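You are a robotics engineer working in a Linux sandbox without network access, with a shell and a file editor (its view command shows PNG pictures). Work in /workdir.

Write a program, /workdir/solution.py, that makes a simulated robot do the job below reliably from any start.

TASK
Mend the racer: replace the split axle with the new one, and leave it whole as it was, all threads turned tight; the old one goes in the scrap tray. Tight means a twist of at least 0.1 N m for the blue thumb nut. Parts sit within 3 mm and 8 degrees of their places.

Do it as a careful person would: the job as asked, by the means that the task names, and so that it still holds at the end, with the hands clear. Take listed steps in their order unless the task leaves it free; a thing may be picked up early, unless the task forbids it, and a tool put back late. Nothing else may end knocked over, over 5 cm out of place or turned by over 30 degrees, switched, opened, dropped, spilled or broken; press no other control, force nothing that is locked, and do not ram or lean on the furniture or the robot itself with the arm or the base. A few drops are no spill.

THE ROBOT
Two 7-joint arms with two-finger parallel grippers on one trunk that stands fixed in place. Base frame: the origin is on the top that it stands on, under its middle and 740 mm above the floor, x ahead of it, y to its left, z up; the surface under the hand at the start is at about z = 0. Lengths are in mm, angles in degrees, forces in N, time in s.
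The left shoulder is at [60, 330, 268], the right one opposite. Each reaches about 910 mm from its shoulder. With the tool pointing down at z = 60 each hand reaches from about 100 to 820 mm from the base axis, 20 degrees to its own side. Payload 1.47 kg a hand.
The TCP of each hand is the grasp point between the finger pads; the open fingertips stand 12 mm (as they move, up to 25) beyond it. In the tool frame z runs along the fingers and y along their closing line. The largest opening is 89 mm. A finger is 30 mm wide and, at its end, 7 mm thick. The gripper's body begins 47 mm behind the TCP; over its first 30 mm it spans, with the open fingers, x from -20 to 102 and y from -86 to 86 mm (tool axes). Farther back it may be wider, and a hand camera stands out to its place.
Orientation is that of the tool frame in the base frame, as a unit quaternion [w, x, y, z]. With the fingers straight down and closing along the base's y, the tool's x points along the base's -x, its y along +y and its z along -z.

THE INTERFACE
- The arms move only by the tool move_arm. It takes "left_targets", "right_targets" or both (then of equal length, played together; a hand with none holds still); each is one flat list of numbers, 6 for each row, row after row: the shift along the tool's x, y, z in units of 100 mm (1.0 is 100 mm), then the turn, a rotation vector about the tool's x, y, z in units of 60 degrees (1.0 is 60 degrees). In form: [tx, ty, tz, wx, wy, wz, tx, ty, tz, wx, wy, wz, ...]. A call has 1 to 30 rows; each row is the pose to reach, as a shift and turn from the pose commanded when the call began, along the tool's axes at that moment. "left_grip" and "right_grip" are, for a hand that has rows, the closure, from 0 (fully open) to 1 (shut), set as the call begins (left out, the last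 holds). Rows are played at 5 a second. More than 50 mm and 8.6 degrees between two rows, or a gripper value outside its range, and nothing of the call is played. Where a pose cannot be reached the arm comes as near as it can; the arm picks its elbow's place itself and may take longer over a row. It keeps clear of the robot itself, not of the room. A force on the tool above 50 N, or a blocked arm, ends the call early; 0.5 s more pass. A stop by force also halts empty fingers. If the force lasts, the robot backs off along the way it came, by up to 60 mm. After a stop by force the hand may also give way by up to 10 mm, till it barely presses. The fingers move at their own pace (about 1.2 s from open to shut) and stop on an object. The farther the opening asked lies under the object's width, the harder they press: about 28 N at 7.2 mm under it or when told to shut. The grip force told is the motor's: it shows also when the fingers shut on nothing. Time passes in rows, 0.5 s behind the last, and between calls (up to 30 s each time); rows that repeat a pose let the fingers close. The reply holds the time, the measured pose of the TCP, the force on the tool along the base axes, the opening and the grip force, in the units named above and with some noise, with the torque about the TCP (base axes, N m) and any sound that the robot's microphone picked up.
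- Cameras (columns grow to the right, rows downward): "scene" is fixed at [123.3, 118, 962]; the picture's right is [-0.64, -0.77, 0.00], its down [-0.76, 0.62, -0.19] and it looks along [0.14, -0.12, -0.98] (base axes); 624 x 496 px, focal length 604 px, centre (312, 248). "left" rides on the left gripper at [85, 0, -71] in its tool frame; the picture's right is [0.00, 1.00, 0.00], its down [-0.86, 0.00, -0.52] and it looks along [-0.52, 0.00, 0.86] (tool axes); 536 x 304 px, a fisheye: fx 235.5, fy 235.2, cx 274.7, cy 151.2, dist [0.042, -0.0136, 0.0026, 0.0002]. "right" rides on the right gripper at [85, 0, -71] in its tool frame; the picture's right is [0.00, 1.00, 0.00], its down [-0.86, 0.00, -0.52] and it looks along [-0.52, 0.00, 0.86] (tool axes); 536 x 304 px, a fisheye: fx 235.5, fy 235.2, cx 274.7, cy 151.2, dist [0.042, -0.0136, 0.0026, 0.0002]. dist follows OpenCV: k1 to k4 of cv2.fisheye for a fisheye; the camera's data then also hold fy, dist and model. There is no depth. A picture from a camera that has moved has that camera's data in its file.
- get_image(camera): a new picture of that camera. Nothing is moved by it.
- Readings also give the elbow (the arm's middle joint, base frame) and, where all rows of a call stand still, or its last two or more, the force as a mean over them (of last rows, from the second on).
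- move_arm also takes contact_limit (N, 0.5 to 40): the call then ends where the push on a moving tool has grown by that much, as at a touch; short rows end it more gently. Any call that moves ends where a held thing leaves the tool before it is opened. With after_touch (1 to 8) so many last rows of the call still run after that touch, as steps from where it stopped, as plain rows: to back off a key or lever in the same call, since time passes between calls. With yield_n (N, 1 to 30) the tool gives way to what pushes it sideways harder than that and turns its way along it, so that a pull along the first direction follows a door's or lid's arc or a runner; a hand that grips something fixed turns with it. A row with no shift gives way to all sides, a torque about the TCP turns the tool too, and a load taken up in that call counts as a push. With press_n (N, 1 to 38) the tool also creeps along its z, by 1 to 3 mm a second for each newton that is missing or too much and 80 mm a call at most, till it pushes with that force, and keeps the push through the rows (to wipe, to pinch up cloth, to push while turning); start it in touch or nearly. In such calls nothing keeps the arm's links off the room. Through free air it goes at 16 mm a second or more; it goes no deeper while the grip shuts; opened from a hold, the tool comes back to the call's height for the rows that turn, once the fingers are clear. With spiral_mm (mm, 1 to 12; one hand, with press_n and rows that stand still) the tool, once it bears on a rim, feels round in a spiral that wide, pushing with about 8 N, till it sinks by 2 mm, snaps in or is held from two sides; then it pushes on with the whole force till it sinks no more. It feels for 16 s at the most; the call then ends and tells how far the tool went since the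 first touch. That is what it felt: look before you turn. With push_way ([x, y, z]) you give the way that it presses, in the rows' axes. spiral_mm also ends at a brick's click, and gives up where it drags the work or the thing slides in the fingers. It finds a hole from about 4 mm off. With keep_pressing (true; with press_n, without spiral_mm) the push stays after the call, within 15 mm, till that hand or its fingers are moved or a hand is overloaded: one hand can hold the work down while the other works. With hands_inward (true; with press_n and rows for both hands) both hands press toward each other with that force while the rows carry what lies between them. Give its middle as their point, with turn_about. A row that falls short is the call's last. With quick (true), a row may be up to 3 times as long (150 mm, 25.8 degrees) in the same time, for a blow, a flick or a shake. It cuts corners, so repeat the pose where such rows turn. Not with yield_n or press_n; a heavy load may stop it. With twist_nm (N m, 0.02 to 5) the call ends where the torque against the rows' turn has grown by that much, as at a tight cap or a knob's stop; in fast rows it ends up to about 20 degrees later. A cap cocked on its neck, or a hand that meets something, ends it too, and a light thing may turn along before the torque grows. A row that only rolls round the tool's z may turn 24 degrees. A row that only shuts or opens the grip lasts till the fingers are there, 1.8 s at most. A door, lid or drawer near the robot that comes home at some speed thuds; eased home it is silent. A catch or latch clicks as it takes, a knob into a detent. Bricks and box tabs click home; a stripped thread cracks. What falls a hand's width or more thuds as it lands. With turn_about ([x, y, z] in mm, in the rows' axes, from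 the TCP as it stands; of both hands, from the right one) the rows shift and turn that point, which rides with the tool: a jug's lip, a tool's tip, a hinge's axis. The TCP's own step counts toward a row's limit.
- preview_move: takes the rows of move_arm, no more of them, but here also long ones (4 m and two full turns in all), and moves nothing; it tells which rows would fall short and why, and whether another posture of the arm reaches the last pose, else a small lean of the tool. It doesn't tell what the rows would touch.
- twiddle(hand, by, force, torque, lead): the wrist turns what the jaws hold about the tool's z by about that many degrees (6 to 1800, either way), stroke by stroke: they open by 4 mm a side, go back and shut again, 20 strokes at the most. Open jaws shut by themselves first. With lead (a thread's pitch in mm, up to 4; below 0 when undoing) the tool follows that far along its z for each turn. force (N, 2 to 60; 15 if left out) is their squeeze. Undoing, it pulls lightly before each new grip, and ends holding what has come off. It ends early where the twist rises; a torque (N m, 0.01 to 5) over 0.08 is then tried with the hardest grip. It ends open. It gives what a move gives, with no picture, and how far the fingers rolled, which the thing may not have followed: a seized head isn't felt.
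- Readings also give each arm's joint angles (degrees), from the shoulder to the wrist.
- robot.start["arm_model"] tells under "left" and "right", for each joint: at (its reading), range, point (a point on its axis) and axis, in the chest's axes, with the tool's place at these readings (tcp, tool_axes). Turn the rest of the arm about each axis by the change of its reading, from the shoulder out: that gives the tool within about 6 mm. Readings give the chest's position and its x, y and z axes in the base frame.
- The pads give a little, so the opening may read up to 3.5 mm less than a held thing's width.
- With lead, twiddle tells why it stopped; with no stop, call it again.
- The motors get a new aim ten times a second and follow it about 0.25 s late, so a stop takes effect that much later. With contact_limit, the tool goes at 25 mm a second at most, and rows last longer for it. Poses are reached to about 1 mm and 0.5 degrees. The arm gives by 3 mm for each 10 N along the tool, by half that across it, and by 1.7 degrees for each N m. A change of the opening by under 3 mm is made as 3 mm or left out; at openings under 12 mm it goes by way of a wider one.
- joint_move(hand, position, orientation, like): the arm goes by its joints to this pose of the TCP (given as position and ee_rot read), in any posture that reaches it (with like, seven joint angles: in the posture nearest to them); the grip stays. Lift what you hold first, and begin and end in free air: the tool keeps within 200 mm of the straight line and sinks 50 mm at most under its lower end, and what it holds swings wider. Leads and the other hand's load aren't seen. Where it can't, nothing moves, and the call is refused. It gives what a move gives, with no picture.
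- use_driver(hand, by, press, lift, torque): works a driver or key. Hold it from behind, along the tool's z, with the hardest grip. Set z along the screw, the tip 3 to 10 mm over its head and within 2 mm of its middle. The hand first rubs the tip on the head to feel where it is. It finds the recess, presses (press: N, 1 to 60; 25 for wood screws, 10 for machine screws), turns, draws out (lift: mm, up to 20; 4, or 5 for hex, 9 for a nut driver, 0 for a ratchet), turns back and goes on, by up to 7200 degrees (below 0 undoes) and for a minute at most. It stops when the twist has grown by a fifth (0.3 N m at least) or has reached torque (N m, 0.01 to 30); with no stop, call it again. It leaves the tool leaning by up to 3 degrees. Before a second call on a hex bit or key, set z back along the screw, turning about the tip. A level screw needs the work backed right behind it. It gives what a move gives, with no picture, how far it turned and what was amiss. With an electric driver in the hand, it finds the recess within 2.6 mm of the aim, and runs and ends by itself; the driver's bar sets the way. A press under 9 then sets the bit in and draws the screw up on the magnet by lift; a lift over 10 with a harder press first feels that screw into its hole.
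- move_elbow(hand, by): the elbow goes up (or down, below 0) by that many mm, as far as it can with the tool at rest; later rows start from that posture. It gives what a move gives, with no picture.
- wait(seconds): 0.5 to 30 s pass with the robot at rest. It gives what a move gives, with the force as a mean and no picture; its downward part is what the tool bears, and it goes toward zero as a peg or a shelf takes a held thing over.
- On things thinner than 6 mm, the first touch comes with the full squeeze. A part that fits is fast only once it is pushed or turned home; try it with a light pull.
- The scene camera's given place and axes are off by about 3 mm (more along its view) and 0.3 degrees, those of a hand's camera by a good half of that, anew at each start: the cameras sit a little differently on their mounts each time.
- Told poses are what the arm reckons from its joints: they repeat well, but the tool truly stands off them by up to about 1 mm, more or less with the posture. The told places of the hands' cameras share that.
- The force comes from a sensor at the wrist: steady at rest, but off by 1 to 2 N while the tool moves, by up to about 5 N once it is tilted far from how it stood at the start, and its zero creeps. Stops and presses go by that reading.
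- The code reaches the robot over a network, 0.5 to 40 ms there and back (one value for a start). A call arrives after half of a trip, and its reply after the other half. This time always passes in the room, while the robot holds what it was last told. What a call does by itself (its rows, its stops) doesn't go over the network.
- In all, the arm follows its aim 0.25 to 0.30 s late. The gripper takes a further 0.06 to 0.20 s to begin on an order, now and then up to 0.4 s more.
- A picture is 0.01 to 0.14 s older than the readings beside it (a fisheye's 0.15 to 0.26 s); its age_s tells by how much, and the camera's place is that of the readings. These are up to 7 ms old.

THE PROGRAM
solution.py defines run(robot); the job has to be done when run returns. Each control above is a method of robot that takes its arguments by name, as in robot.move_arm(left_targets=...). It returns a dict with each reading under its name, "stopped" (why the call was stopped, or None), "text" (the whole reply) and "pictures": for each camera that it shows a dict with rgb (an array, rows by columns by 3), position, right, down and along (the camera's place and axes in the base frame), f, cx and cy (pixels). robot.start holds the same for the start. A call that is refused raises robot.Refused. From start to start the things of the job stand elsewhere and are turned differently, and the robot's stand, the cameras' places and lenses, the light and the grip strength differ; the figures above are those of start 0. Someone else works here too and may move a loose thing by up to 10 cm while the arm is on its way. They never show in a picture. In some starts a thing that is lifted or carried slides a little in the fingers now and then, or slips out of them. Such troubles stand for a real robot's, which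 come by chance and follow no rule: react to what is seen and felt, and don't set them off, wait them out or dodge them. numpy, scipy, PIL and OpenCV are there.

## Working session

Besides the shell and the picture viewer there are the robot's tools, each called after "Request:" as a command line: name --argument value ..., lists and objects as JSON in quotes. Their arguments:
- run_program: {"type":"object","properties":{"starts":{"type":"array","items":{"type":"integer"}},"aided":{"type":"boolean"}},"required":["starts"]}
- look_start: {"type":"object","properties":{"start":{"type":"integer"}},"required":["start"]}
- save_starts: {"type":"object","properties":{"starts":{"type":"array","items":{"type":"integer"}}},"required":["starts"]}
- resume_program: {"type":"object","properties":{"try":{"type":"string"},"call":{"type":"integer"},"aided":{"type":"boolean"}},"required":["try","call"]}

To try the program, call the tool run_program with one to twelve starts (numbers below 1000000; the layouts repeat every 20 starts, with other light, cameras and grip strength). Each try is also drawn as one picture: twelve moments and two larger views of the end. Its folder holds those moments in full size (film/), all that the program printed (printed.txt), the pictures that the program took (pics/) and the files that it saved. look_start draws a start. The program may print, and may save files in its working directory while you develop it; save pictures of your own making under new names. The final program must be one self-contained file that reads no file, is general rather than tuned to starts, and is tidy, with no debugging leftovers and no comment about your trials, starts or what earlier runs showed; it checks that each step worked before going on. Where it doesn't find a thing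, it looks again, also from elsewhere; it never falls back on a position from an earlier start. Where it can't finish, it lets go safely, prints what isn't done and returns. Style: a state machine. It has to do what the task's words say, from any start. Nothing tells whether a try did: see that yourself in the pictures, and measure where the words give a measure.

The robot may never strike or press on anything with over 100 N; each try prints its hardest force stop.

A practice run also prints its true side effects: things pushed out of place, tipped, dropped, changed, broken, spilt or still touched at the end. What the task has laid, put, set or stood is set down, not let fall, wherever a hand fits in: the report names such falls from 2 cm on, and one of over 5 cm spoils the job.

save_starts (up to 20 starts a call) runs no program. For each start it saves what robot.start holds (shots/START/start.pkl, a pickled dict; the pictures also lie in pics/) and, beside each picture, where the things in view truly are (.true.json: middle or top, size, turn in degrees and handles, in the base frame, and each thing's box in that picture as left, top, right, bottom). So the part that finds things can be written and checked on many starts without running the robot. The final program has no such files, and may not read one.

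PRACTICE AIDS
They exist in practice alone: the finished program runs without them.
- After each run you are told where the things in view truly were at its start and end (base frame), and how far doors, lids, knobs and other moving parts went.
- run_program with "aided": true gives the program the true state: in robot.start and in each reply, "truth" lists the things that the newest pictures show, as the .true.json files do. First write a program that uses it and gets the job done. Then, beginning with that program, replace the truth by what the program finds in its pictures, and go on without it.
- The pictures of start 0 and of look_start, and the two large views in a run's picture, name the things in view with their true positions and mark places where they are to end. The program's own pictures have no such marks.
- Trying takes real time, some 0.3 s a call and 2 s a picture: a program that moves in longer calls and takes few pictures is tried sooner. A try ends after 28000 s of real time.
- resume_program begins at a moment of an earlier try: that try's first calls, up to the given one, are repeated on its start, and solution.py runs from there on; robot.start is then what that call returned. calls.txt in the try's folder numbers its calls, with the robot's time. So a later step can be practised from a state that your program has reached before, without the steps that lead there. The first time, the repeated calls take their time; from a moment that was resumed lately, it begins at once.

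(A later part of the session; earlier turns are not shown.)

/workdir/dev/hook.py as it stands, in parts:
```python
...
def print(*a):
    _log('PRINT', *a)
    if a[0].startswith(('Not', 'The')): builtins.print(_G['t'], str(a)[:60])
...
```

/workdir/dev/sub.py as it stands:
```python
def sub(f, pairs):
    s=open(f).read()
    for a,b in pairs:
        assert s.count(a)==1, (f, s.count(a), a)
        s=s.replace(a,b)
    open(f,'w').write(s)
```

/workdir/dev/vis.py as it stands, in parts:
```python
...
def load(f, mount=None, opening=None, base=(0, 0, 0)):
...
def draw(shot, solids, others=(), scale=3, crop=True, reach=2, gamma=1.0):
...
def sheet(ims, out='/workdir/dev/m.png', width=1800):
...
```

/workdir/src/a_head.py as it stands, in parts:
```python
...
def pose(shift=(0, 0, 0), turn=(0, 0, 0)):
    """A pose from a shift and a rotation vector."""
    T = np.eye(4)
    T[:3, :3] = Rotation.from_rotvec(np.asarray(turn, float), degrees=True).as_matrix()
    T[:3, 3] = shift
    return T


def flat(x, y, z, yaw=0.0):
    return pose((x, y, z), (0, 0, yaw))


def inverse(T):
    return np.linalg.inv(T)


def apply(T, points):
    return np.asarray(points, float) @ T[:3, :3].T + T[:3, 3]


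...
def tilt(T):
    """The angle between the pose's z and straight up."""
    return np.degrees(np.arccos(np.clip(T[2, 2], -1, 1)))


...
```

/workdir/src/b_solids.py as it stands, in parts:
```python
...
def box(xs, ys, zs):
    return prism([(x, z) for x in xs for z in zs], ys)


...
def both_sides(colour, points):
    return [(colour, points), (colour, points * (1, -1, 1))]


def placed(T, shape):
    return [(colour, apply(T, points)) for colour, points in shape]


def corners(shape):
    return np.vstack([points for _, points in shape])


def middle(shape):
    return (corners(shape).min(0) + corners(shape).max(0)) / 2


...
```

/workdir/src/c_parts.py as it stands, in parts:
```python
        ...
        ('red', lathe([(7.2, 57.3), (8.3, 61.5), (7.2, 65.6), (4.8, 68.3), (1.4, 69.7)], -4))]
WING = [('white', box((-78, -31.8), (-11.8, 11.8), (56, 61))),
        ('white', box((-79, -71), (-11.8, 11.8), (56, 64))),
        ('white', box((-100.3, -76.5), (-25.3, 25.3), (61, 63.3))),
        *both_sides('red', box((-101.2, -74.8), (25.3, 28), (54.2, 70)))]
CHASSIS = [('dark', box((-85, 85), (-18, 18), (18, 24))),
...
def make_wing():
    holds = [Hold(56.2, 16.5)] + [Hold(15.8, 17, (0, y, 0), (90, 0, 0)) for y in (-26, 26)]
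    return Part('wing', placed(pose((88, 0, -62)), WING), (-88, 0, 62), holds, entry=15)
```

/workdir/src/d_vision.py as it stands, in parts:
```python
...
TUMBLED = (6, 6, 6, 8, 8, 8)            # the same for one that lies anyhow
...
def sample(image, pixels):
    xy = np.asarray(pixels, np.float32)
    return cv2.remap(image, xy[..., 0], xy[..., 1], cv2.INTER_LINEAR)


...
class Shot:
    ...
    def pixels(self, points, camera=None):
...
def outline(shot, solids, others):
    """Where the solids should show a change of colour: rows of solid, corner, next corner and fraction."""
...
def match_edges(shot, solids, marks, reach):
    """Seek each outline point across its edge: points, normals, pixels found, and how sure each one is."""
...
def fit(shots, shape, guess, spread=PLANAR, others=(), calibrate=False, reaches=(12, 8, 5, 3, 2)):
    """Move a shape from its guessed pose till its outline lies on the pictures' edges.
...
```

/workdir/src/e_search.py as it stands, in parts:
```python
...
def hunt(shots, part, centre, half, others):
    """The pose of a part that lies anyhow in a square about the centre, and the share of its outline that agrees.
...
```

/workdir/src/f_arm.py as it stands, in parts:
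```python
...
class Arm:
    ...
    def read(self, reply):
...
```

View /workdir/runs/016_start4/film.png

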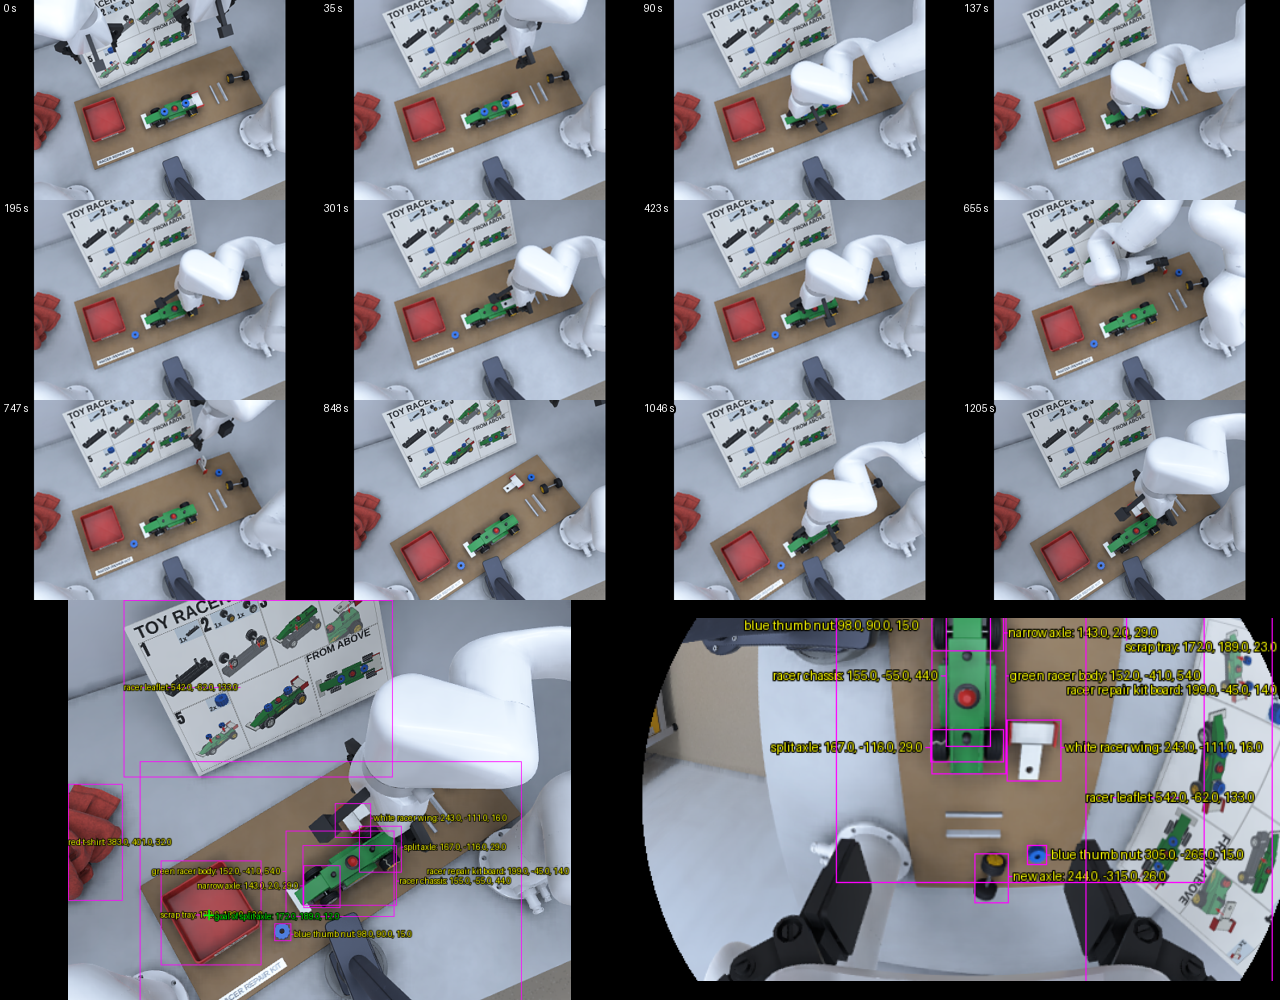

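```bash
cd /workdir && cat dev/lg.py dev/vis.py; awk '/STATE lift wing board 302/,/STATE inspect wing board 337/' runs/016_start4/log.txt | cut -c1-260 | head -16; echo ...; awk '/STATE lift wing board 636/,/STATE recover wing board 653/' runs/016_start4/log.txt | cut -c1-330;  awk '/STATE lift wing board 774/,/STATE recover wing board 793/' runs/016_start4/log.txt | cut -c1-330
```

```text
import sys, re
# lg.py run from to [filter of truth names]
run, a, b = sys.argv[1], float(sys.argv[2]), float(sys.argv[3]); names = sys.argv[4].split(',') if len(sys.argv) > 4 else []
mode = sys.argv[5] if len(sys.argv) > 5 else ''
t = 0
for l in open(f'/workdir/runs/{run}/log.txt'):
    m = re.match(r'  #\d+ ([\d.]+) ', l)
    if m: t = float(m[1])
    if not a <= t <= b: continue
    if 'm' in mode and m and 'stopped' not in l and 'heard' not in l and 'reach' not in l: continue
    if 'SHOT' in l:
        h = ' '.join(l.split()[:3]); l = h + ' ' + ' '.join(x for x in re.findall(r'\w+\(.*?\)y-?\d+t\d+', l) if x.split('(')[0] in names)
    if l.startswith('    fit') and 'f' not in mode and l.split()[1] not in names + ['held', 'racer'] and not (l.split()[1] == 'axle' and {'new', 'split'} & set(names)): continue
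    l = l.strip().replace('move_ ', '').replace("'right_grip': ", 'g').replace("'contact_limit': ", 'c').replace(', ', ',').replace('(right hand)', '').replace('the force on the tool changed by as much as was asked', 'touch')
    l = re.sub(r'\.0\b', '', l).replace('-0,', '0,').replace('-0]', '0]')
    if 'j' not in mode: l = re.sub(r' J\[.*,(-?\d+)\]', r' w\1', l, count=1) if ' J[' in l and '["' not in l and "['" not in l else re.sub(r' J\[[^\]]*\]', '', l)
    l = re.sub(r'; the commanded pose.*', '', l)
    print(l[:230])
import pickle, sys, os
from PIL import Image
for f in ('a_head', 'b_solids', 'c_parts', 'd_vision', 'e_search'):
    p = f'/workdir/src/{f}.py'
    if os.path.exists(p): exec(compile(open(p).read(), p, 'exec'))
NOM = pose((85, 0, -71)); 
def load(f, mount=None, opening=None, base=(0, 0, 0)):
    d = pickle.load(open(f, 'rb')); pic = d['pic']
    if 'camera' in d:
        s = Shot(pic, d['camera'], d['fingers']); s.d = d; s.tool = d.get('tool'); s.truth = d.get('truth'); return s
    C = shifted(told_camera(pic), -np.array(base))
    M = pose((85, 0, -71)); M[:3, :3] = np.c_[[0, 1, 0], [-0.8557, 0, -0.5175], [-0.5175, 0, 0.8557]]
    tool = C @ inverse(M)
    if 'pos' in d: tool = pose(d['pos']); tool[:3, :3] = d['rot']; C = tool @ M
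    s = Shot(pic, C if mount is None else C @ mount, placed(tool, finger_shape(opening or d.get('open', 89)))); s.tool = tool; s.truth = d['r'].get('truth'); return s
def draw(shot, solids, others=(), scale=3, crop=True, reach=2, gamma=1.0):
    im = cv2.resize((255 * np.clip(shot.rgb / 255, 0, 1) ** gamma).astype(np.uint8), None, fx=scale, fy=scale, interpolation=cv2.INTER_CUBIC)
    m = cv2.resize((shot.visible() < 0.5).astype(np.uint8), None, fx=scale, fy=scale, interpolation=cv2.INTER_NEAREST)
    cv2.drawContours(im, cv2.findContours(m, cv2.RETR_LIST, cv2.CHAIN_APPROX_NONE)[0], -1, (255, 128, 0), 1)
    marks = outline(shot, solids, list(others)) if solids else []
    if not marks: return im
    P, N, F, S = match_edges(shot, solids, marks, reach)
    E = shot.pixels(P)
    for e, f, s in zip(E, F, S):
        ok = s > 0.5 and np.linalg.norm(e - f) < 1.5
        cv2.circle(im, tuple(((e + 0.5) * scale - 0.5).round().astype(int)), 1, (255, 255, 0) if ok else (255, 0, 255), -1)
    if crop and len(E):
        lo = np.maximum((E.min(0) - 12) * scale, 0).astype(int); hi = ((E.max(0) + 12) * scale).astype(int)
        im = im[lo[1]:hi[1], lo[0]:hi[0]]
    return im
def sheet(ims, out='/workdir/dev/m.png', width=1800):
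    rows, cur, w = [], [], 0
    for im in ims:
        if cur and w + im.shape[1] > width: rows.append(cur); cur, w = [], 0
        cur.append(im); w += im.shape[1] + 2
    rows.append(cur)
    R = []
    for r in rows:
        H = max(i.shape[0] for i in r); R.append(np.hstack([np.pad(i, ((0, H + 2 - i.shape[0]), (0, 2), (0, 0))) for i in r]))
    W = max(r.shape[1] for r in R)
    Image.fromarray(np.vstack([np.pad(r, ((0, 0), (0, W - r.shape[1]), (0, 0))) for r in R])).save(out)
def show(T): return f"({T[0,3]:.2f},{T[1,3]:.2f},{T[2,3]:.2f}) h{heading(T):.2f}"
def six(T): return np.round(np.r_[T[:3, 3], turn_of(T)], 2)
STATE lift wing board 302.7 # 166
  #167 304.5 move_ 6 [0.0, 0.0, -6.0, -0.0, -0.0, -0.0]  -> [232.1, -168.4, 84.5] F[-0.8, -0.03, -0.08] Mz 0.04 o56.0 J[45, -35, -3, 174, -2, 41, -46] 
STATE lay_aside wing board 304.5 # 167
    preview 2 every row is in reach
    EASY [335.0, -257.0, 32.0] lean 0 z[0.0, 0.0, -1.0] w56.2 room 10.0 wrist -74
  #169 305.6 move_ 2 [0.1, 0.0, -19.0, -0.0, -0.0, -0.0]  -> [231.7, -168.8, 103.6] F[0.0, -0.3, -0.4] Mz 0.0 o56.0 J[45, -39, -2, 172, -2, 47, -46] 
  #170 308.2 move_ 10 [-89.5, 102.8, -0.1, 0.0, -0.2, 0.0]  -> [336.0, -257.5, 103.5] F[0.4, 0.0, 0.0] Mz -0.01 o56.0 J[32, -26, -19, 163, -12, 42, -67] 
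  #171 309.6 move_ 4 [0.2, -0.5, 46.2, 0.0, -0.2, 0.0]  -> [335.2, -256.3, 57.3] F[0.3, 0.1, 0.1] Mz 0.0 o49.2 J[33, -16, -20, 166, -11, 30, -68] 
  #172 309.9 move_ 5 [-0.9, 0.3, 18.0, 0.0, -0.2, 0.0] {'contact_limit': 4} -> [335.2, -256.4, 57.2] F[0.1, 0.1, 0.2] Mz 0.0 o46.4 J[33, -16, -20, 166, -11, 30, -68] ['stopped in row 1 (right hand): the held thing left the tool; the commanded pose is now the m
PRINT lay_aside: the wing did not come to rest where it should
STATE recover wing board 309.9 # 172
  #173 311.4 wait 0  {'seconds': 1.0} -> [335.2, -256.4, 57.3] F[0.08, -0.01, 0.17] Mz 0.0 o46.4 J[33, -16, -20, 166, -11, 30, -68] 
  #174 312.6 move_ 1 [0.0, 0.0, 0.0, 0.0, 0.0, 0.0] {'right_grip': 0.25} -> [335.2, -256.4, 57.3] F[0.08, 0.01, 0.17] Mz 0.0 o66.4 J[33, -16, -20, 166, -11, 30, -68] 
  #175 313.8 move_ 3 [0.0, 0.0, -30.0, -0.0, -0.0, -0.0]  -> [335.2, -256.7, 87.7] F[0.1, 0.0, 0.1] Mz 0.0 o66.4 J[32, -23, -19, 164, -12, 38, -67] 
  #176 315.4 move_ 5 [0.2, 0.2, -122.3, 0.0, -0.0, 0.0]  -> [334.4, -256.8, 209.4] F[0.1, 0.1, -0.3] Mz -0.01 o66.4 J[31, -38, -14, 152, -10, 65, -67] 
  #177 317.6 move_ 8 [21.9, 0.8, -0.6, 0.1, -0.0, -47.5] {'right_grip': 0.0} -> [335.7, -234.6, 210.3] F[0.09, 0.04, 0.11] Mz 0.0 o88.4 J[43, -38, -22, 151, -14, 66, -106] 
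...
STATE lift wing board 636.4 # 393
  #394 638.2 move_ 6 [-1.4, 0.0, -5.8, -0.0, 0.0, 0.0]  -> [341.2, -252.7, 39.0] F[-0.13, -0.12, -0.28] Mz 0.01 o56.0 J[18, -6, 3, 161, -24, 32, -49] 
STATE lay_aside wing board 638.2 # 394
    preview 7 every row is in reach
    EASY [341.0, -247.0, 28.0] lean 72 z[0.01, -0.95, -0.3] w56.2 room 1.6 wrist 132
  #396 639.8 move_ 5 [-15.9, 0.3, -65.8, -0.0, 0.0, 0.0]  -> [341.3, -252.7, 106.9] F[0.0, 0.1, -0.5] Mz 0.0 o56.0 J[21, -20, 2, 158, -16, 48, -57] 
  #397 644.6 move_ 21 [4.6, 0.0, -0.9, -68.9, -14.7, 143.8]  -> [341.5, -247.2, 106.8] F[0.3, 0.0, -0.3] Mz -0.03 o56.0 J[25, 18, 23, 132, -42, 92, 141] 
  #398 645.8 move_ 3 [-0.3, -0.1, -0.6, -1.5, 7.2, 22.5]  -> [341.3, -246.8, 105.9] F[0.3, -0.2, -0.6] Mz -0.05 o56.0 J[31, 25, 19, 128, -43, 99, 167] 
  #399 647.2 move_ 4 [-50.7, 0.1, 16.5, 0.1, -0.3, -0.0]  -> [341.4, -247.2, 53.1] F[0.2, -0.1, -0.1] Mz -0.01 o56.0 J[32, 33, 17, 126, -45, 94, 172] 
  #400 649.1 move_ 5 [-17.6, 0.3, 5.8, 0.1, -0.0, -0.2] {'contact_limit': 4} -> [340.4, -247.8, 35.4] F[0.1, 0.0, 0.1] Mz -0.01 o56.0 J[32, 36, 17, 126, -46, 93, 172] ["stopped in row 5 (right hand): the force on the tool changed by as much as was asked; the commanded pose now lies on the row's line, as far along as t"]
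  #401 650.3 move_ 1 [0.0, 0.0, 0.0, 0.0, 0.0, 0.0] {'right_grip': 0.24} -> [340.8, -247.1, 35.4] F[0.09, -0.1, -0.08] Mz -0.01 o67.2 J[32, 36, 17, 126, -46, 93, 172] 
  #402 653.1 move_ 21 [-0.0, 0.0, -46.6, 0.0, -0.0, -164.3]  -> [354.5, -224.7, 57.2] F[0.2, -0.5, -0.3] Mz -0.08 o67.2 J[20, 33, 29, 124, -46, 95, 98] ['stopped in row 12 (right hand): the force on the tool passed its limit at 52 N (the readings are from after the stop); the commanded pose is now the m']
PRINT lay_aside: the arm was stopped on its way
STATE recover wing board 653.1 # 402
STATE lift wing board 774.3 # 466
  #467 775.9 move_ 5 [-0.8, -0.2, -5.9, 0.0, 0.0, 0.0]  -> [358.9, -248.4, 42.8] F[-0.01, -0.1, -0.43] Mz 0.0 o56.0 J[33, -5, -15, 158, -16, 32, -63] 
STATE lay_aside wing board 775.9 # 467
    preview 7 every row is in reach
    EASY [345.0, -241.0, 31.0] lean 70 z[0.02, -0.94, -0.34] w56.2 room 10.0 wrist 124
  #469 777.4 move_ 4 [-6.4, -1.9, -47.4, 0.0, 0.0, 0.0]  -> [358.3, -248.6, 91.4] F[0.2, -0.3, -0.4] Mz 0.0 o56.0 J[33, -14, -14, 156, -15, 43, -64] 
  #470 782.1 move_ 21 [7.6, -10.3, -0.0, -68.4, -18.2, 140.6]  -> [348.4, -241.6, 90.7] F[-0.1, 0.0, -0.4] Mz 0.01 o56.0 J[43, 16, 3, 134, -38, 83, 130] 
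  #471 783.5 move_ 4 [-1.7, 1.4, -1.1, -2.2, 9.8, 29.4]  -> [345.7, -240.4, 90.3] F[0.4, 0.2, -0.3] Mz -0.07 o56.0 J[49, 24, 0, 129, -39, 91, 162] 
  #472 784.7 move_ 3 [-32.4, 0.2, 11.7, -0.3, -0.2, 0.2]  -> [345.9, -240.1, 55.5] F[0.3, 0.0, -0.4] Mz -0.04 o56.0 J[49, 30, 0, 127, -39, 87, 165] 
  #473 786.3 move_ 5 [-16.4, 0.5, 6.5, 0.0, 0.4, -0.1] {'contact_limit': 4} -> [345.8, -240.3, 38.3] F[0.1, 0.1, -0.6] Mz -0.02 o56.0 J[49, 33, -1, 126, -40, 86, 166] 
  #474 788.6 move_ 20 [-18.3, 0.4, 6.8, 0.0, -0.1, 0.0] {'contact_limit': 3} -> [345.6, -240.5, 32.0] F[0.2, 0.0, -0.5] Mz -0.02 o56.0 J[49, 34, -1, 126, -40, 85, 166] ["stopped in row 9 (right hand): the force on the tool changed by as much as was asked; the commanded pose now lies on the row's line, as far along as t"]
  #475 789.8 move_ 1 [0.0, 0.0, 0.0, 0.0, 0.0, 0.0] {'right_grip': 0.24} -> [345.6, -240.5, 32.1] F[0.16, -0.12, -0.26] Mz -0.04 o66.8 J[49, 34, -1, 126, -40, 85, 166] 
  #476 793.1 move_ 21 [0.0, -0.0, -46.8, -0.0, 0.0, -168.0]  -> [371.1, -202.8, 50.7] F[3.3, -0.8, 1.9] Mz -0.03 o69.6 J[36, 34, 12, 117, -40, 92, 72] ['stopped in row 14 (right hand): the force on the tool passed its limit at 57 N (the readings are from after the stop); the commanded pose is now the m']
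PRINT lay_aside: the arm was stopped on its way
STATE recover wing board 793.1 # 476
```

```bash
cd /workdir && awk '/STATE scrap/,/STATE inspect/' runs/016_start21/log.txt | cut -c1-260;  awk '/STATE survey/,/STATE inspect/' runs/016_start21/log.txt | grep -v "#" | cut -c1-200; ls runs/016_start4/film
```

```text
STATE scrap split axle tray 361.9 # 215
  #216 363.5 move_ 5 [0.1, -0.1, -70.9, -0.0, -0.0, 0.0]  -> [229.4, -141.8, 116.1] F[0.0, 0.2, -0.7] Mz 0.0 o75.2 J[44, -36, 4, 168, 4, 48, -44] 
  #217 368.6 move_ 23 [302.5, 64.1, 2.0, 0.1, -0.1, -90.6]  -> [298.4, 160.0, 113.6] F[0.13, 0.18, -0.59] Mz 0.0 o75.2 J[54, 22, 12, 108, -6, 51, -112] 
  #218 SHOT 29 narrow(230, -21, 29)y-90t2 new(243, -323, 26)y-139t0 body(329, -63, 24)y-91t0 wing(342, -234, 16)y-90t0 nut(203, 73, 15)y8t0 nut(325, -316, 15)y-127t0 split(298, 160, 104)y0t3 tray(295, 155, 23)y-90t0 chassis(230, -79, 44)y-90t0 board(275, -80, 
    fit scrap tray [29] at [292.3, 159.1, 0.0, 0.0, 0.0, -0.4] moved [-4.6, -0.8, 0.0, 0.0, 0.0, -1.5] agree 0.56 
    preview 1 every row is in reach
    EASY [292.0, 159.0, 40.0] lean 0 z[0.0, 0.0, -1.0] w75.4 room 6.7 wrist -111
  #220 370.0 move_ 3 [6.0, -0.8, 39.7, -0.2, -0.2, 0.1]  -> [292.1, 159.3, 74.3] F[0.2, 0.2, -0.5] Mz 0.0 o75.2 J[54, 25, 11, 111, -7, 44, -110] 
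  #221 370.8 move_ 1 [-0.1, -0.2, 9.5, 0.0, 0.3, 0.0]  -> [292.3, 158.4, 64.2] F[0.3, 0.3, -0.4] Mz 0.01 o75.2 J[54, 26, 11, 111, -7, 44, -110] 
  #222 372.4 move_ 5 [-0.0, 0.7, 17.4, -0.2, -0.2, 0.0] {'contact_limit': 4} -> [292.7, 159.6, 46.7] F[0.1, 0.2, -0.6] Mz 0.01 o75.2 J[56, 28, 9, 112, -7, 40, -110] 
  #223 374.9 move_ 19 [0.5, -0.7, 18.9, 0.3, 0.2, 0.0] {'contact_limit': 3} -> [292.5, 159.8, 39.6] F[0.3, 0.1, -0.1] Mz 0.01 o75.2 J[56, 29, 9, 112, -7, 39, -110] ["stopped in row 10 (right hand): the force on the tool changed by as much as was asked; the com
  #224 376.0 move_ 1 [0.0, 0.0, 0.0, 0.0, 0.0, 0.0] {'right_grip': 0.03} -> [292.5, 159.7, 39.5] F[0.22, -0.16, -0.24] Mz 0.01 o86.1 J[56, 29, 9, 112, -7, 39, -110] 
  #225 377.2 move_ 3 [0.0, -0.0, -30.4, -0.0, 0.0, -0.0]  -> [292.3, 159.2, 70.2] F[0.0, -0.2, -0.2] Mz 0.0 o86.1 J[55, 26, 10, 111, -6, 44, -111] 
    preview 1 every row is in reach
    EASY [293.0, 160.0, 40.0] lean 0 z[0.0, 0.0, -1.0] w75.4 room 5.6 wrist -111
  #227 378.2 move_ 2 [0.1, 0.1, -44.8, 0.0, -0.0, -0.0]  -> [292.6, 159.0, 114.2] F[0.2, 0.2, -0.3] Mz 0.0 o86.1 J[54, 21, 12, 109, -5, 50, -112] 
  #228 379.4 move_ 3 [0.1, 0.9, -0.8, 0.2, -0.0, -0.1] {'right_grip': 0.0} -> [292.5, 160.0, 115.3] F[0.2, 0.24, -0.32] Mz 0.0 o88.8 J[54, 21, 12, 109, -5, 50, -111] 
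  #229 SHOT 30 narrow(230, -21, 29)y-90t2 new(243, -323, 26)y-139t0 body(329, -63, 24)y-91t0 wing(342, -234, 16)y-90t0 nut(203, 73, 15)y8t0 nut(325, -316, 15)y-127t0 split(293, 164, 30)y0t0 tray(295, 159, 23)y-90t0 chassis(230, -79, 44)y-90t0 board(275, -80, 1
    fit axle [30] at [294.2, 163.9, 29.8, 0.0, 0.0, 179.2] moved [-1.7, -4.0, 0.0, 0.0, 0.0, -0.4] agree 0.98 
STATE inspect split axle tray 379.4 # 229
    fit scrap tray [1] at [296.9, 160.0, 0.0, 0.0, 0.0, 1.2] moved [0.1, 0.2, 0.0, 0.0, 0.0, 1.2] agree 0.60 
    fit axle [1] at [242.0, -323.5, 25.8, 0.0, 0.0, 40.7] moved [0.8, 9.2, 0.0, 0.0, 0.0, 3.2] agree 0.80 
    fit axle [7] at [242.0, -322.9, 25.8, 0.0, 0.0, 40.8] moved [-0.2, 1.3, 0.0, 0.0, 0.0, 3.3] agree 0.99 
    HUNT new axle [8, 9, 10] [243.0, -322.3, 25.3] h42 t42 agree 0.98 true [([243.0, -323.0, 26.0], -139.0, 0)]
    HUNT new axle [11, 12, 13] [243.3, -323.1, 25.2] h-139 t59 agree 0.95 true [([243.0, -323.0, 26.0], -139.0, 0)]
00_0s.png
01_35s.png
02_90s.png
03_137s.png
04_195s.png
05_301s.png
06_423s.png
07_655s.png
08_747s.png
09_848s.png
10_1046s.png
11_1205s.png
```

```bash
cd /workdir && cat > dev/w1.py <<'E'
exec(open('/workdir/dev/vis.py').read())
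w = make_wing()
ims = []
for ns in ([26,27,28],[140,141,142],[54,55,56],[82,83,84]):
    S = [load(f'runs/016_start4/s{n:03d}.pkl') for n in ns]
    t = [x for x in S[0].truth if 'wing' in x['name']][0]
    if ns[0] == 26: print(t)
    c = np.array(t['centre'])
    for s in S:
        p = s.pixels(c[None])[0].round().astype(int)
        ims.append(cv2.resize(np.clip(s.rgb, 0, 255).astype(np.uint8)[max(p[1]-56,0):p[1]+56, p[0]-56:p[0]+56], None, fx=2.6, fy=2.6, interpolation=cv2.INTER_CUBIC))
sheet(ims)
E
python dev/w1.py
```

```text
{'name': 'white racer wing', 'centre': [335.0, -234.0, 16.0], 'size': [71.0, 56.0, 16.0], 'yaw': -89.0, 'tilt': 0, 'foot_top_z': [8.0, 24.0]}
```

View /workdir/dev/m.png

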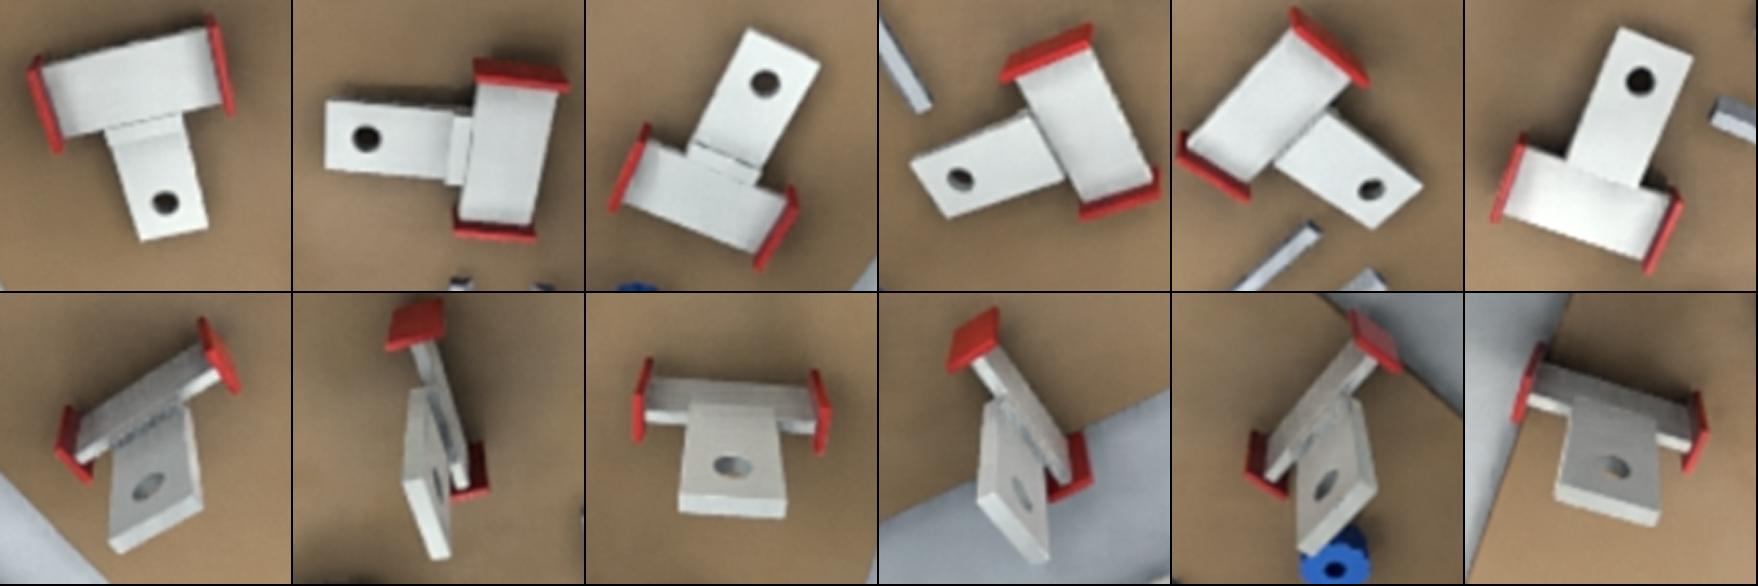

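```bash
cd /workdir && cat > dev/w2.py <<'E'
exec(open('/workdir/dev/vis.py').read())
from scipy.optimize import least_squares
w = make_wing()
def shape_of(p):
    tx, tw, tl, th, sx, sh, px0, px1, pl, ph, ex0, ex1, ei, eo, el, eh, t0 = p
    return placed(pose((88, 0, -62)), [('white', box((t0, tx), (-tw, tw), (tl, th))), ('white', box((t0, sx), (-tw, tw), (tl, sh))),
        ('white', box((px0, px1), (-ei, ei), (pl, ph))), *both_sides('red', box((ex0, ex1), (ei, eo), (el, eh)))])
p0 = np.array([-31.8, 11.8, 56, 61, -71, 64, -100.3, -76.5, 61, 63.3, -101.2, -74.8, 25.3, 28, 54.2, 70, -79.])
sets = []
for n0, kind in [(26,0),(34,0),(68,0),(76,0),(104,0),(126,0),(140,1),(148,1),(154,1),(162,1),(168,1),(54,2),(62,2),(82,2),(98,2),(40,3),(48,3)]:
    S = [load(f'runs/016_start4/s{n:03d}.pkl') for n in range(n0, n0 + 3)]
    t = [x for x in S[0].truth if 'wing' in x['name']][0]; c = np.array(t['centre'])
    if kind == 2:
        T, ag = hunt(S, w, c, 50, [])
    else:
        G = flat(*c, t['yaw'] + 180) @ pose(turn=(180 * (kind == 1), 0, 0))
        if kind == 1: G = G @ pose(turn=(0, -(180 - t['tilt']), 0))
        if kind == 3: G = G @ pose(turn=(0, 12, 0))
        T, ag, _ = fit(S, w.shape, G @ pose(-middle(w.shape)), TUMBLED)
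    print(n0, kind, t['tilt'], t['centre'], apply(T, middle(w.shape)).round(1), round(tilt(T), 1), round(ag, 2), 'low', corners(placed(T, w.shape))[:, 2].min().round(1))
    sets.append([S, T, kind, t])
p = p0.copy()
for it in range(4):
    data = []
    for S, T, kind, t in sets:
        sol = placed(T, shape_of(p)); E = []
        for s in S:
            marks = outline(s, sol, [])
            keep = sample(s.frame, s.pixels(np.array([sol[m[0]][1][m[1]] for m in marks]))[None])[0] > 0.9
            P, N, F, W = match_edges(s, sol, marks, 3)
            if len(P) == len(marks): E.append((s, np.array(marks), N, F, W))
        data.append(E)
    def res(x):
        sh = np.array([s for _, s in shape_of(x[:len(p)])]); out = [(x[:len(p)] - p0) / 3]
        for k, ((S, T, kind, t), E) in enumerate(zip(sets, data)):
            U = T @ pose(*x[len(p) + 6 * k:][:6].reshape(2, 3))
            for s, m, N, F, W in E:
                i, a, b = m[:, :3].astype(int).T; pts = sh[i, a] + m[:, 3:] * (sh[i, b] - sh[i, a])
                out.append(W * np.sum((s.pixels(apply(U, pts)) - F) * N, axis=1))
            if kind == 0: out.append([3 * (U[2, 3] - 16), 150 * U[2, 0], 150 * U[2, 1], (U[2,3]-16)])
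        out.append([30 * (x[14] - 54.1), 30 * (x[10] + x[11] + 176)])
        return np.concatenate(out)
    r = least_squares(res, np.r_[p, np.zeros(6 * len(sets))], loss='soft_l1', f_scale=0.5, max_nfev=12)
    p = r.x[:len(p)]
    for k, st in enumerate(sets): st[1] = st[1] @ pose(*r.x[len(p) + 6 * k:][:6].reshape(2, 3))
    print(p.round(1).tolist(), np.median(np.abs(r.fun)).round(3))
for S, T, kind, t in sets: print(kind, t['tilt'], t['centre'], apply(T, middle(shape_of(p))).round(1), round(tilt(T), 1), 'low', corners(placed(T, shape_of(p)))[:, 2].min().round(1))
pickle.dump([(T, kind) for S, T, kind, t in sets], open('dev/w2.pkl', 'wb'))
sheet([draw(s, placed(T, shape_of(p)), scale=3) for S, T, kind, t in [sets[i] for i in (0, 6, 11, 13)] for s in S])
E
time python dev/w2.py
```

```text
26 0 0 [335.0, -234.0, 16.0] [ 334.5 -233.6   15.8] 0.5 0.98 low 7.5
34 0 0 [335.0, -234.0, 16.0] [ 334.7 -233.3   16. ] 1.2 0.98 low 7.3
68 0 0 [341.0, -235.0, 16.0] [ 341.  -235.1   15.9] 0.5 0.97 low 7.7
76 0 0 [341.0, -235.0, 16.0] [ 341.1 -235.1   16.1] 1.0 0.97 low 7.4
104 0 0 [305.0, -188.0, 16.0] [ 304.8 -187.7   16.4] 0.8 0.98 low 7.9
126 0 0 [260.0, -130.0, 16.0] [ 259.7 -130.    15.9] 0.8 0.98 low 7.4
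140 1 168 [256.0, -183.0, 14.0] [ 256.3 -183.5   14.2] 168.9 0.98 low 8.0
148 1 168 [256.0, -183.0, 14.0] [ 256.5 -183.6   14.2] 168.6 0.97 low 8.0
154 1 180 [243.0, -111.0, 16.0] [ 242.9 -111.5   15.8] 179.3 0.97 low 7.4
162 1 180 [243.0, -111.0, 16.0] [ 242.9 -111.9   15.5] 179.0 0.97 low 6.9
168 1 180 [243.0, -111.0, 16.0] [ 243.1 -111.6   16. ] 179.7 0.98 low 7.9
54 2 90 [341.0, -207.0, 44.0] [ 340.7 -207.5   43.5] 90.0 0.93 low 8.8
62 2 90 [341.0, -207.0, 44.0] [ 340.8 -207.8   43.8] 90.0 0.92 low 9.1
82 2 90 [359.0, -250.0, 42.0] [ 359.5 -250.1   42.6] 90.1 0.81 low 6.8
98 2 90 [359.0, -250.0, 42.0] [ 359.5 -250.1   42.6] 89.9 0.75 low 6.8
40 3 12 [338.0, -290.0, 21.0] [ 338.4 -289.8   20.8] 11.3 0.98 low 8.0
48 3 12 [338.0, -290.0, 21.0] [ 338.5 -289.8   21.1] 11.3 0.97 low 8.3
[-31.1, 11.8, 56.1, 60.5, -70.0, 63.7, -99.8, -76.2, 60.1, 63.0, -101.5, -74.5, 25.0, 28.1, 54.0, 68.6, -77.1] 0.246
[-31.1, 11.8, 56.1, 60.4, -69.8, 63.6, -99.7, -76.2, 60.1, 63.0, -101.5, -74.5, 25.0, 28.1, 54.1, 68.6, -77.0] 0.249
[-31.1, 11.8, 56.0, 60.4, -69.8, 63.6, -99.7, -76.2, 60.1, 63.0, -101.5, -74.5, 25.0, 28.1, 54.1, 68.6, -77.4] 0.246
[-31.1, 11.8, 56.1, 60.4, -69.8, 63.6, -99.7, -76.2, 60.1, 63.0, -101.5, -74.5, 25.0, 28.1, 54.1, 68.6, -77.4] 0.249
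0 0 [335.0, -234.0, 16.0] [ 334.4 -233.8   15.6] 0.1 low 8.3
0 0 [335.0, -234.0, 16.0] [ 334.6 -233.5   15.8] 0.4 low 8.3
0 0 [341.0, -235.0, 16.0] [ 340.9 -235.3   15.7] 0.2 low 8.4
0 0 [341.0, -235.0, 16.0] [ 341.1 -235.3   15.8] 0.3 low 8.4
0 0 [305.0, -188.0, 16.0] [ 305.  -187.9   16.2] 0.2 low 8.8
0 0 [260.0, -130.0, 16.0] [ 259.7 -130.2   15.7] 0.4 low 8.2
1 168 [256.0, -183.0, 14.0] [ 256.2 -183.4   14.7] 169.3 low 9.0
1 168 [256.0, -183.0, 14.0] [ 256.5 -183.4   14.6] 169.0 low 8.7
1 180 [243.0, -111.0, 16.0] [ 242.8 -111.3   16.3] 178.8 low 8.2
1 180 [243.0, -111.0, 16.0] [ 242.8 -111.7   16.1] 178.7 low 7.8
1 180 [243.0, -111.0, 16.0] [ 243.  -111.4   16.6] 179.1 low 8.6
2 90 [341.0, -207.0, 44.0] [ 340.8 -207.2   43.4] 89.4 low 8.0
2 90 [341.0, -207.0, 44.0] [ 340.8 -207.5   43.6] 89.9 low 8.4
2 90 [359.0, -250.0, 42.0] [ 359.6 -250.4   42.5] 89.7 low 6.1
2 90 [359.0, -250.0, 42.0] [ 359.5 -250.5   42.5] 89.4 low 6.2
3 12 [338.0, -290.0, 21.0] [ 338.4 -290.    20.7] 11.7 low 8.4
3 12 [338.0, -290.0, 21.0] [ 338.4 -290.1   21. ] 11.7 low 8.7
real	0m26.913s
user	0m36.513s
sys	0m0.842s
```

```bash
cd /workdir && cat > dev/e1.py <<'E'
exec(open('dev/sub.py').read())
sub('src/c_parts.py', [("""WING = [('white', box((-78, -31.8), (-11.8, 11.8), (56, 61))),
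        ('white', box((-79, -71), (-11.8, 11.8), (56, 64))),
        ('white', box((-100.3, -76.5), (-25.3, 25.3), (61, 63.3))),
        *both_sides('red', box((-101.2, -74.8), (25.3, 28), (54.2, 70)))]""",
"""WING = [('white', box((-77, -31.1), (-11.8, 11.8), (56, 60.5))),
        ('white', box((-77.4, -69.8), (-11.8, 11.8), (56, 63.7))),
        ('white', box((-99.7, -76.2), (-25, 25), (60.1, 63))),
        *both_sides('red', box((-101.5, -74.5), (25, 28.1), (54.1, 69)))]""")])
E
cat dev/sub.py; python dev/e1.py; cat > dev/w3.py <<'E'
exec(open('/workdir/dev/vis.py').read())
w = make_wing()
sets = pickle.load(open('dev/w2.pkl', 'rb'))
def fine(S, shape, T):
    sol = placed(T, shape); out = []
    for s in S:
        P, N, F, W = match_edges(s, sol, outline(s, sol, []), 2)
        out.append(np.c_[np.sum((s.pixels(P) - F) * N, axis=1), W])
    m, W = np.vstack(out).T
    return [np.mean(W * np.exp(-0.5 * (m / sg) ** 2)).round(2) for sg in (0.4, 0.7)]
for n0, (T0, kind) in zip([26,34,68,76,104,126,140,148,154,162,168,54,62,82,98,40,48], sets):
  for off in (0, -3):
    S = [load(f'runs/016_start4/s{n:03d}.pkl') for n in range(n0 + off, n0 + off + 3)]
    row = []
    for flip in (0, 180):
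        c = pose(middle(w.shape))
        T, ag, _ = fit(S, w.shape, T0 @ c @ pose(turn=(flip, 0, 0)) @ inverse(c), TUMBLED, reaches=(8, 5, 3, 3, 2))
        row.append(f'ag {ag:.2f} fine {fine(S, w.shape, T)} low {corners(placed(T, w.shape))[:, 2].min():.1f} t{tilt(T):.0f}')
    print(n0 + off, kind, ' | '.join(row).replace('np.float64', ''))
E
python dev/w3.py
```

```text
def sub(f, pairs):
    s=open(f).read()
    for a,b in pairs:
        assert s.count(a)==1, (f, s.count(a), a)
        s=s.replace(a,b)
    open(f,'w').write(s)
26 0 ag 0.97 fine [(0.72), (0.84)] low 8.1 t0 | ag 0.96 fine [(0.61), (0.77)] low 6.1 t173
23 0 ag 0.95 fine [(0.64), (0.79)] low 6.1 t1 | ag 0.94 fine [(0.61), (0.77)] low 4.3 t174
34 0 ag 0.97 fine [(0.7), (0.83)] low 8.0 t1 | ag 0.96 fine [(0.6), (0.77)] low 6.2 t174
31 0 ag 0.95 fine [(0.63), (0.78)] low 6.7 t1 | ag 0.95 fine [(0.58), (0.76)] low 4.6 t174
68 0 ag 0.97 fine [(0.71), (0.83)] low 8.3 t0 | ag 0.96 fine [(0.61), (0.76)] low 6.2 t174
65 0 ag 0.96 fine [(0.7), (0.83)] low 7.3 t1 | ag 0.95 fine [(0.65), (0.8)] low 5.5 t174
76 0 ag 0.97 fine [(0.64), (0.8)] low 8.3 t0 | ag 0.96 fine [(0.57), (0.75)] low 6.2 t174
73 0 ag 0.95 fine [(0.61), (0.77)] low 6.8 t1 | ag 0.94 fine [(0.55), (0.73)] low 4.4 t173
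104 0 ag 0.97 fine [(0.66), (0.82)] low 8.5 t0 | ag 0.97 fine [(0.57), (0.74)] low 6.7 t173
101 0 ag 0.94 fine [(0.6), (0.75)] low 8.9 t1 | ag 0.93 fine [(0.59), (0.75)] low 6.9 t173
126 0 ag 0.97 fine [(0.73), (0.84)] low 8.0 t0 | ag 0.96 fine [(0.62), (0.78)] low 6.1 t174
123 0 ag 0.94 fine [(0.66), (0.8)] low 8.1 t0 | ag 0.94 fine [(0.64), (0.79)] low 6.1 t173
140 1 ag 0.98 fine [(0.7), (0.84)] low 8.6 t169 | ag 0.96 fine [(0.52), (0.7)] low 9.4 t4
137 1 ag 0.96 fine [(0.69), (0.83)] low 7.4 t169 | ag 0.95 fine [(0.59), (0.77)] low 8.8 t4
148 1 ag 0.97 fine [(0.68), (0.82)] low 8.5 t169 | ag 0.94 fine [(0.5), (0.7)] low 9.2 t4
145 1 ag 0.96 fine [(0.69), (0.83)] low 7.7 t169 | ag 0.95 fine [(0.62), (0.78)] low 8.9 t4
154 1 ag 0.96 fine [(0.72), (0.85)] low 7.7 t179 | ag 0.95 fine [(0.56), (0.73)] low 6.9 t8
151 1 ag 0.91 fine [(0.67), (0.79)] low 7.3 t178 | ag 0.91 fine [(0.61), (0.75)] low 6.9 t8
162 1 ag 0.97 fine [(0.73), (0.86)] low 7.5 t179 | ag 0.95 fine [(0.57), (0.74)] low 6.7 t8
159 1 ag 0.93 fine [(0.61), (0.77)] low 8.2 t179 | ag 0.93 fine [(0.57), (0.74)] low 7.1 t8
168 1 ag 0.97 fine [(0.66), (0.81)] low 8.2 t179 | ag 0.95 fine [(0.48), (0.68)] low 7.3 t8
165 1 ag 0.95 fine [(0.64), (0.78)] low 7.5 t179 | ag 0.94 fine [(0.57), (0.74)] low 6.6 t8
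54 2 ag 0.93 fine [(0.61), (0.77)] low 8.0 t90 | ag 0.82 fine [(0.39), (0.52)] low 7.2 t97
51 2 ag 0.88 fine [(0.5), (0.68)] low 7.3 t90 | ag 0.83 fine [(0.4), (0.56)] low 6.2 t96
62 2 ag 0.93 fine [(0.62), (0.77)] low 8.3 t90 | ag 0.76 fine [(0.4), (0.53)] low 7.5 t96
59 2 ag 0.89 fine [(0.58), (0.72)] low 8.2 t90 | ag 0.78 fine [(0.42), (0.54)] low 7.4 t96
82 2 ag 0.81 fine [(0.48), (0.63)] low 6.1 t90 | ag 0.68 fine [(0.31), (0.44)] low 5.2 t96
79 2 ag 0.77 fine [(0.47), (0.62)] low 5.2 t90 | ag 0.71 fine [(0.35), (0.48)] low 4.5 t96
98 2 ag 0.77 fine [(0.47), (0.62)] low 6.0 t90 | ag 0.64 fine [(0.34), (0.45)] low 5.4 t96
95 2 ag 0.75 fine [(0.51), (0.62)] low 6.7 t90 | ag 0.71 fine [(0.41), (0.51)] low 6.0 t96
40 3 ag 0.98 fine [(0.69), (0.83)] low 8.2 t12 | ag 0.96 fine [(0.6), (0.76)] low 7.9 t162
37 3 ag 0.97 fine [(0.69), (0.83)] low 7.5 t12 | ag 0.97 fine [(0.65), (0.8)] low 6.7 t162
48 3 ag 0.97 fine [(0.71), (0.84)] low 8.5 t12 | ag 0.96 fine [(0.59), (0.76)] low 8.1 t162
45 3 ag 0.96 fine [(0.63), (0.8)] low 7.3 t12 | ag 0.95 fine [(0.61), (0.79)] low 6.9 t162
```

```bash
cd /workdir && grep -E "EASY|STATE (lift|lay)" runs/016_start4/log.txt | sed -n 11,60p | grep -v STATE; python dev/lg.py 016_start4 1080 1100 wing j
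```

```text
    EASY [335.0, -257.0, 32.0] lean 0 z[0.0, 0.0, -1.0] w56.2 room 10.0 wrist -74
    EASY [335.0, -259.0, 33.0] lean 16 z[-0.01, 0.27, -0.96] w56.2 room 7.6 wrist -73
    EASY [336.0, -301.0, 65.0] lean 25 z[0.0, -0.42, -0.91] w56.2 room 10.0 wrist -114
    EASY [338.0, -300.0, 40.0] lean 41 z[-0.06, -0.65, -0.76] w56.2 room 3.7 wrist -79
    EASY [341.0, -219.0, 35.0] lean 47 z[-0.01, 0.73, -0.69] w56.2 room 10.0 wrist -15
    EASY [341.0, -219.0, 37.0] lean 45 z[-0.01, 0.71, -0.71] w56.2 room 7.6 wrist -60
    EASY [341.0, -255.0, 38.0] lean 18 z[0.0, -0.3, -0.95] w56.2 room 6.1 wrist -130
    EASY [341.0, -253.0, 33.0] lean 14 z[0.01, -0.24, -0.97] w56.2 room 4.9 wrist -71
    EASY [341.0, -247.0, 28.0] lean 72 z[0.01, -0.95, -0.3] w56.2 room 1.6 wrist 132
    EASY [359.0, -248.0, 37.0] lean 8 z[-0.03, -0.13, -0.99] w56.2 room 7.6 wrist -69
    EASY [345.0, -241.0, 31.0] lean 70 z[0.02, -0.94, -0.34] w56.2 room 10.0 wrist 124
    EASY [310.0, -205.0, 33.0] lean 14 z[0.06, -0.24, -0.97] w56.2 room 7.6 wrist -72
    EASY [271.0, -188.0, 32.0] lean 59 z[-0.17, 0.84, -0.51] w56.2 room 5.8 wrist -38
    EASY [265.0, -160.0, 35.0] lean 31 z[-0.11, 0.5, -0.86] w56.2 room 7.6 wrist 94
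    EASY [259.0, -194.0, 73.0] lean 59 z[0.17, -0.84, -0.51] w56.2 room 8.8 wrist 33
    EASY [252.0, -162.0, 35.0] lean 4 z[0.01, -0.06, -1.0] w56.2 room 5.6 wrist -47
    EASY [252.0, -158.0, 69.0] lean 72 z[-0.19, 0.93, -0.3] w56.2 room 10.0 wrist -48
    EASY [239.0, -88.0, 33.0] lean 8 z[0.01, -0.14, -0.99] w56.2 room 0.0 wrist -66
#646 1080.4 3 [0.8,-0.1,22.5,0.2,0.3,0.1]  -> [251.4,-160.4,67.3] F[0.31,0.16,-0.77] Mz 0.01 o72.8 J[52,-23,-11,169,-12,36,-49]
#647 1082.4 7 [0.5,0.5,32.4,-0.3,0,0.3] {c5} -> [252,-161.7,34.7] F[0.1,0.1,-0.4] Mz 0.01 o72.8 J[52,-15,-11,170,-13,26,-48]
#648 1083.8 1 [0,0,0,0,0,0] {g0.48} -> [251.9,-161.7,34.7] F[0.03,-0.02,-0.34] Mz 0.01 o56 J[52,-15,-11,170,-13,26,-48]
STATE lift wing board 1083.8 # 648
#649 1085.4 5 [-0.3,0,-6,0,0,0]  -> [252,-161.5,39.9] F[-0.06,-0.09,-0.83] Mz 0 o56 J[52,-16,-11,170,-13,28,-48]
STATE lay_aside wing board 1085.4 # 649
preview 3 every row is in reach
preview 3 every row is in reach
EASY [252,-158,69] lean 72 z[-0.19,0.93,-0.3] w56.2 room 10 wrist -48
#652 1087.4 5 [-3.9,0,-68.3,0,0,0]  -> [251.6,-161.5,109.3] F[-0.3,0,-0.3] Mz 0.01 o56 J[52,-32,-10,167,-11,48,-50]
#653 1090.1 10 [3.4,0.8,0.8,0.4,75.6,-0.4]  -> [251.5,-157.6,107.3] F[-0.1,0.4,-0.5] Mz 0.01 o56 J[69,-56,-100,171,9,42,-123]
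#654 1090.8 1 [-12.7,0.1,3.6,0,0.2,0]  -> [251.8,-158.8,94.5] F[0.2,0.3,-0.8] Mz 0.05 o56 J[72,-56,-105,170,8,41,-125]
#655 1092.4 5 [-17.3,0,6.3,0.2,0.1,0] {c4} -> [251.6,-157.5,76.2] F[0.1,0.1,-0.5] Mz 0.02 o56 J[78,-57,-111,168,7,39,-128]
#656 1094.9 20 [-18.4,0,5.2,-0.3,-0.1,0.1] {c3} -> [251.9,-157.8,69.8] F[0,0.2,0.4] Mz -0.02 o56 J[79,-57,-113,168,6,38,-128] ["stopped in row 10 : touch
#657 1096.1 1 [0,0,0,0,0,0] {g0.24} -> [251.8,-157.7,69.8] F[0.12,0.07,-0.26] Mz 0.02 o67.2 J[79,-57,-113,168,6,38,-128]
#658 1098.1 7 [0,0,-102.5,0,0,0]  -> [271.4,-254,100.7] F[-0.2,0.3,-0.6] Mz 0 o67.2 J[62,-52,-105,158,4,62,-127]
#659 1099.5 4 [104.2,0,-33,0,0,0]  -> [271.5,-253.6,210.2] F[0.1,0.3,-0.4] Mz 0.02 o67.2 J[43,-55,-77,158,13,75,-115]
```

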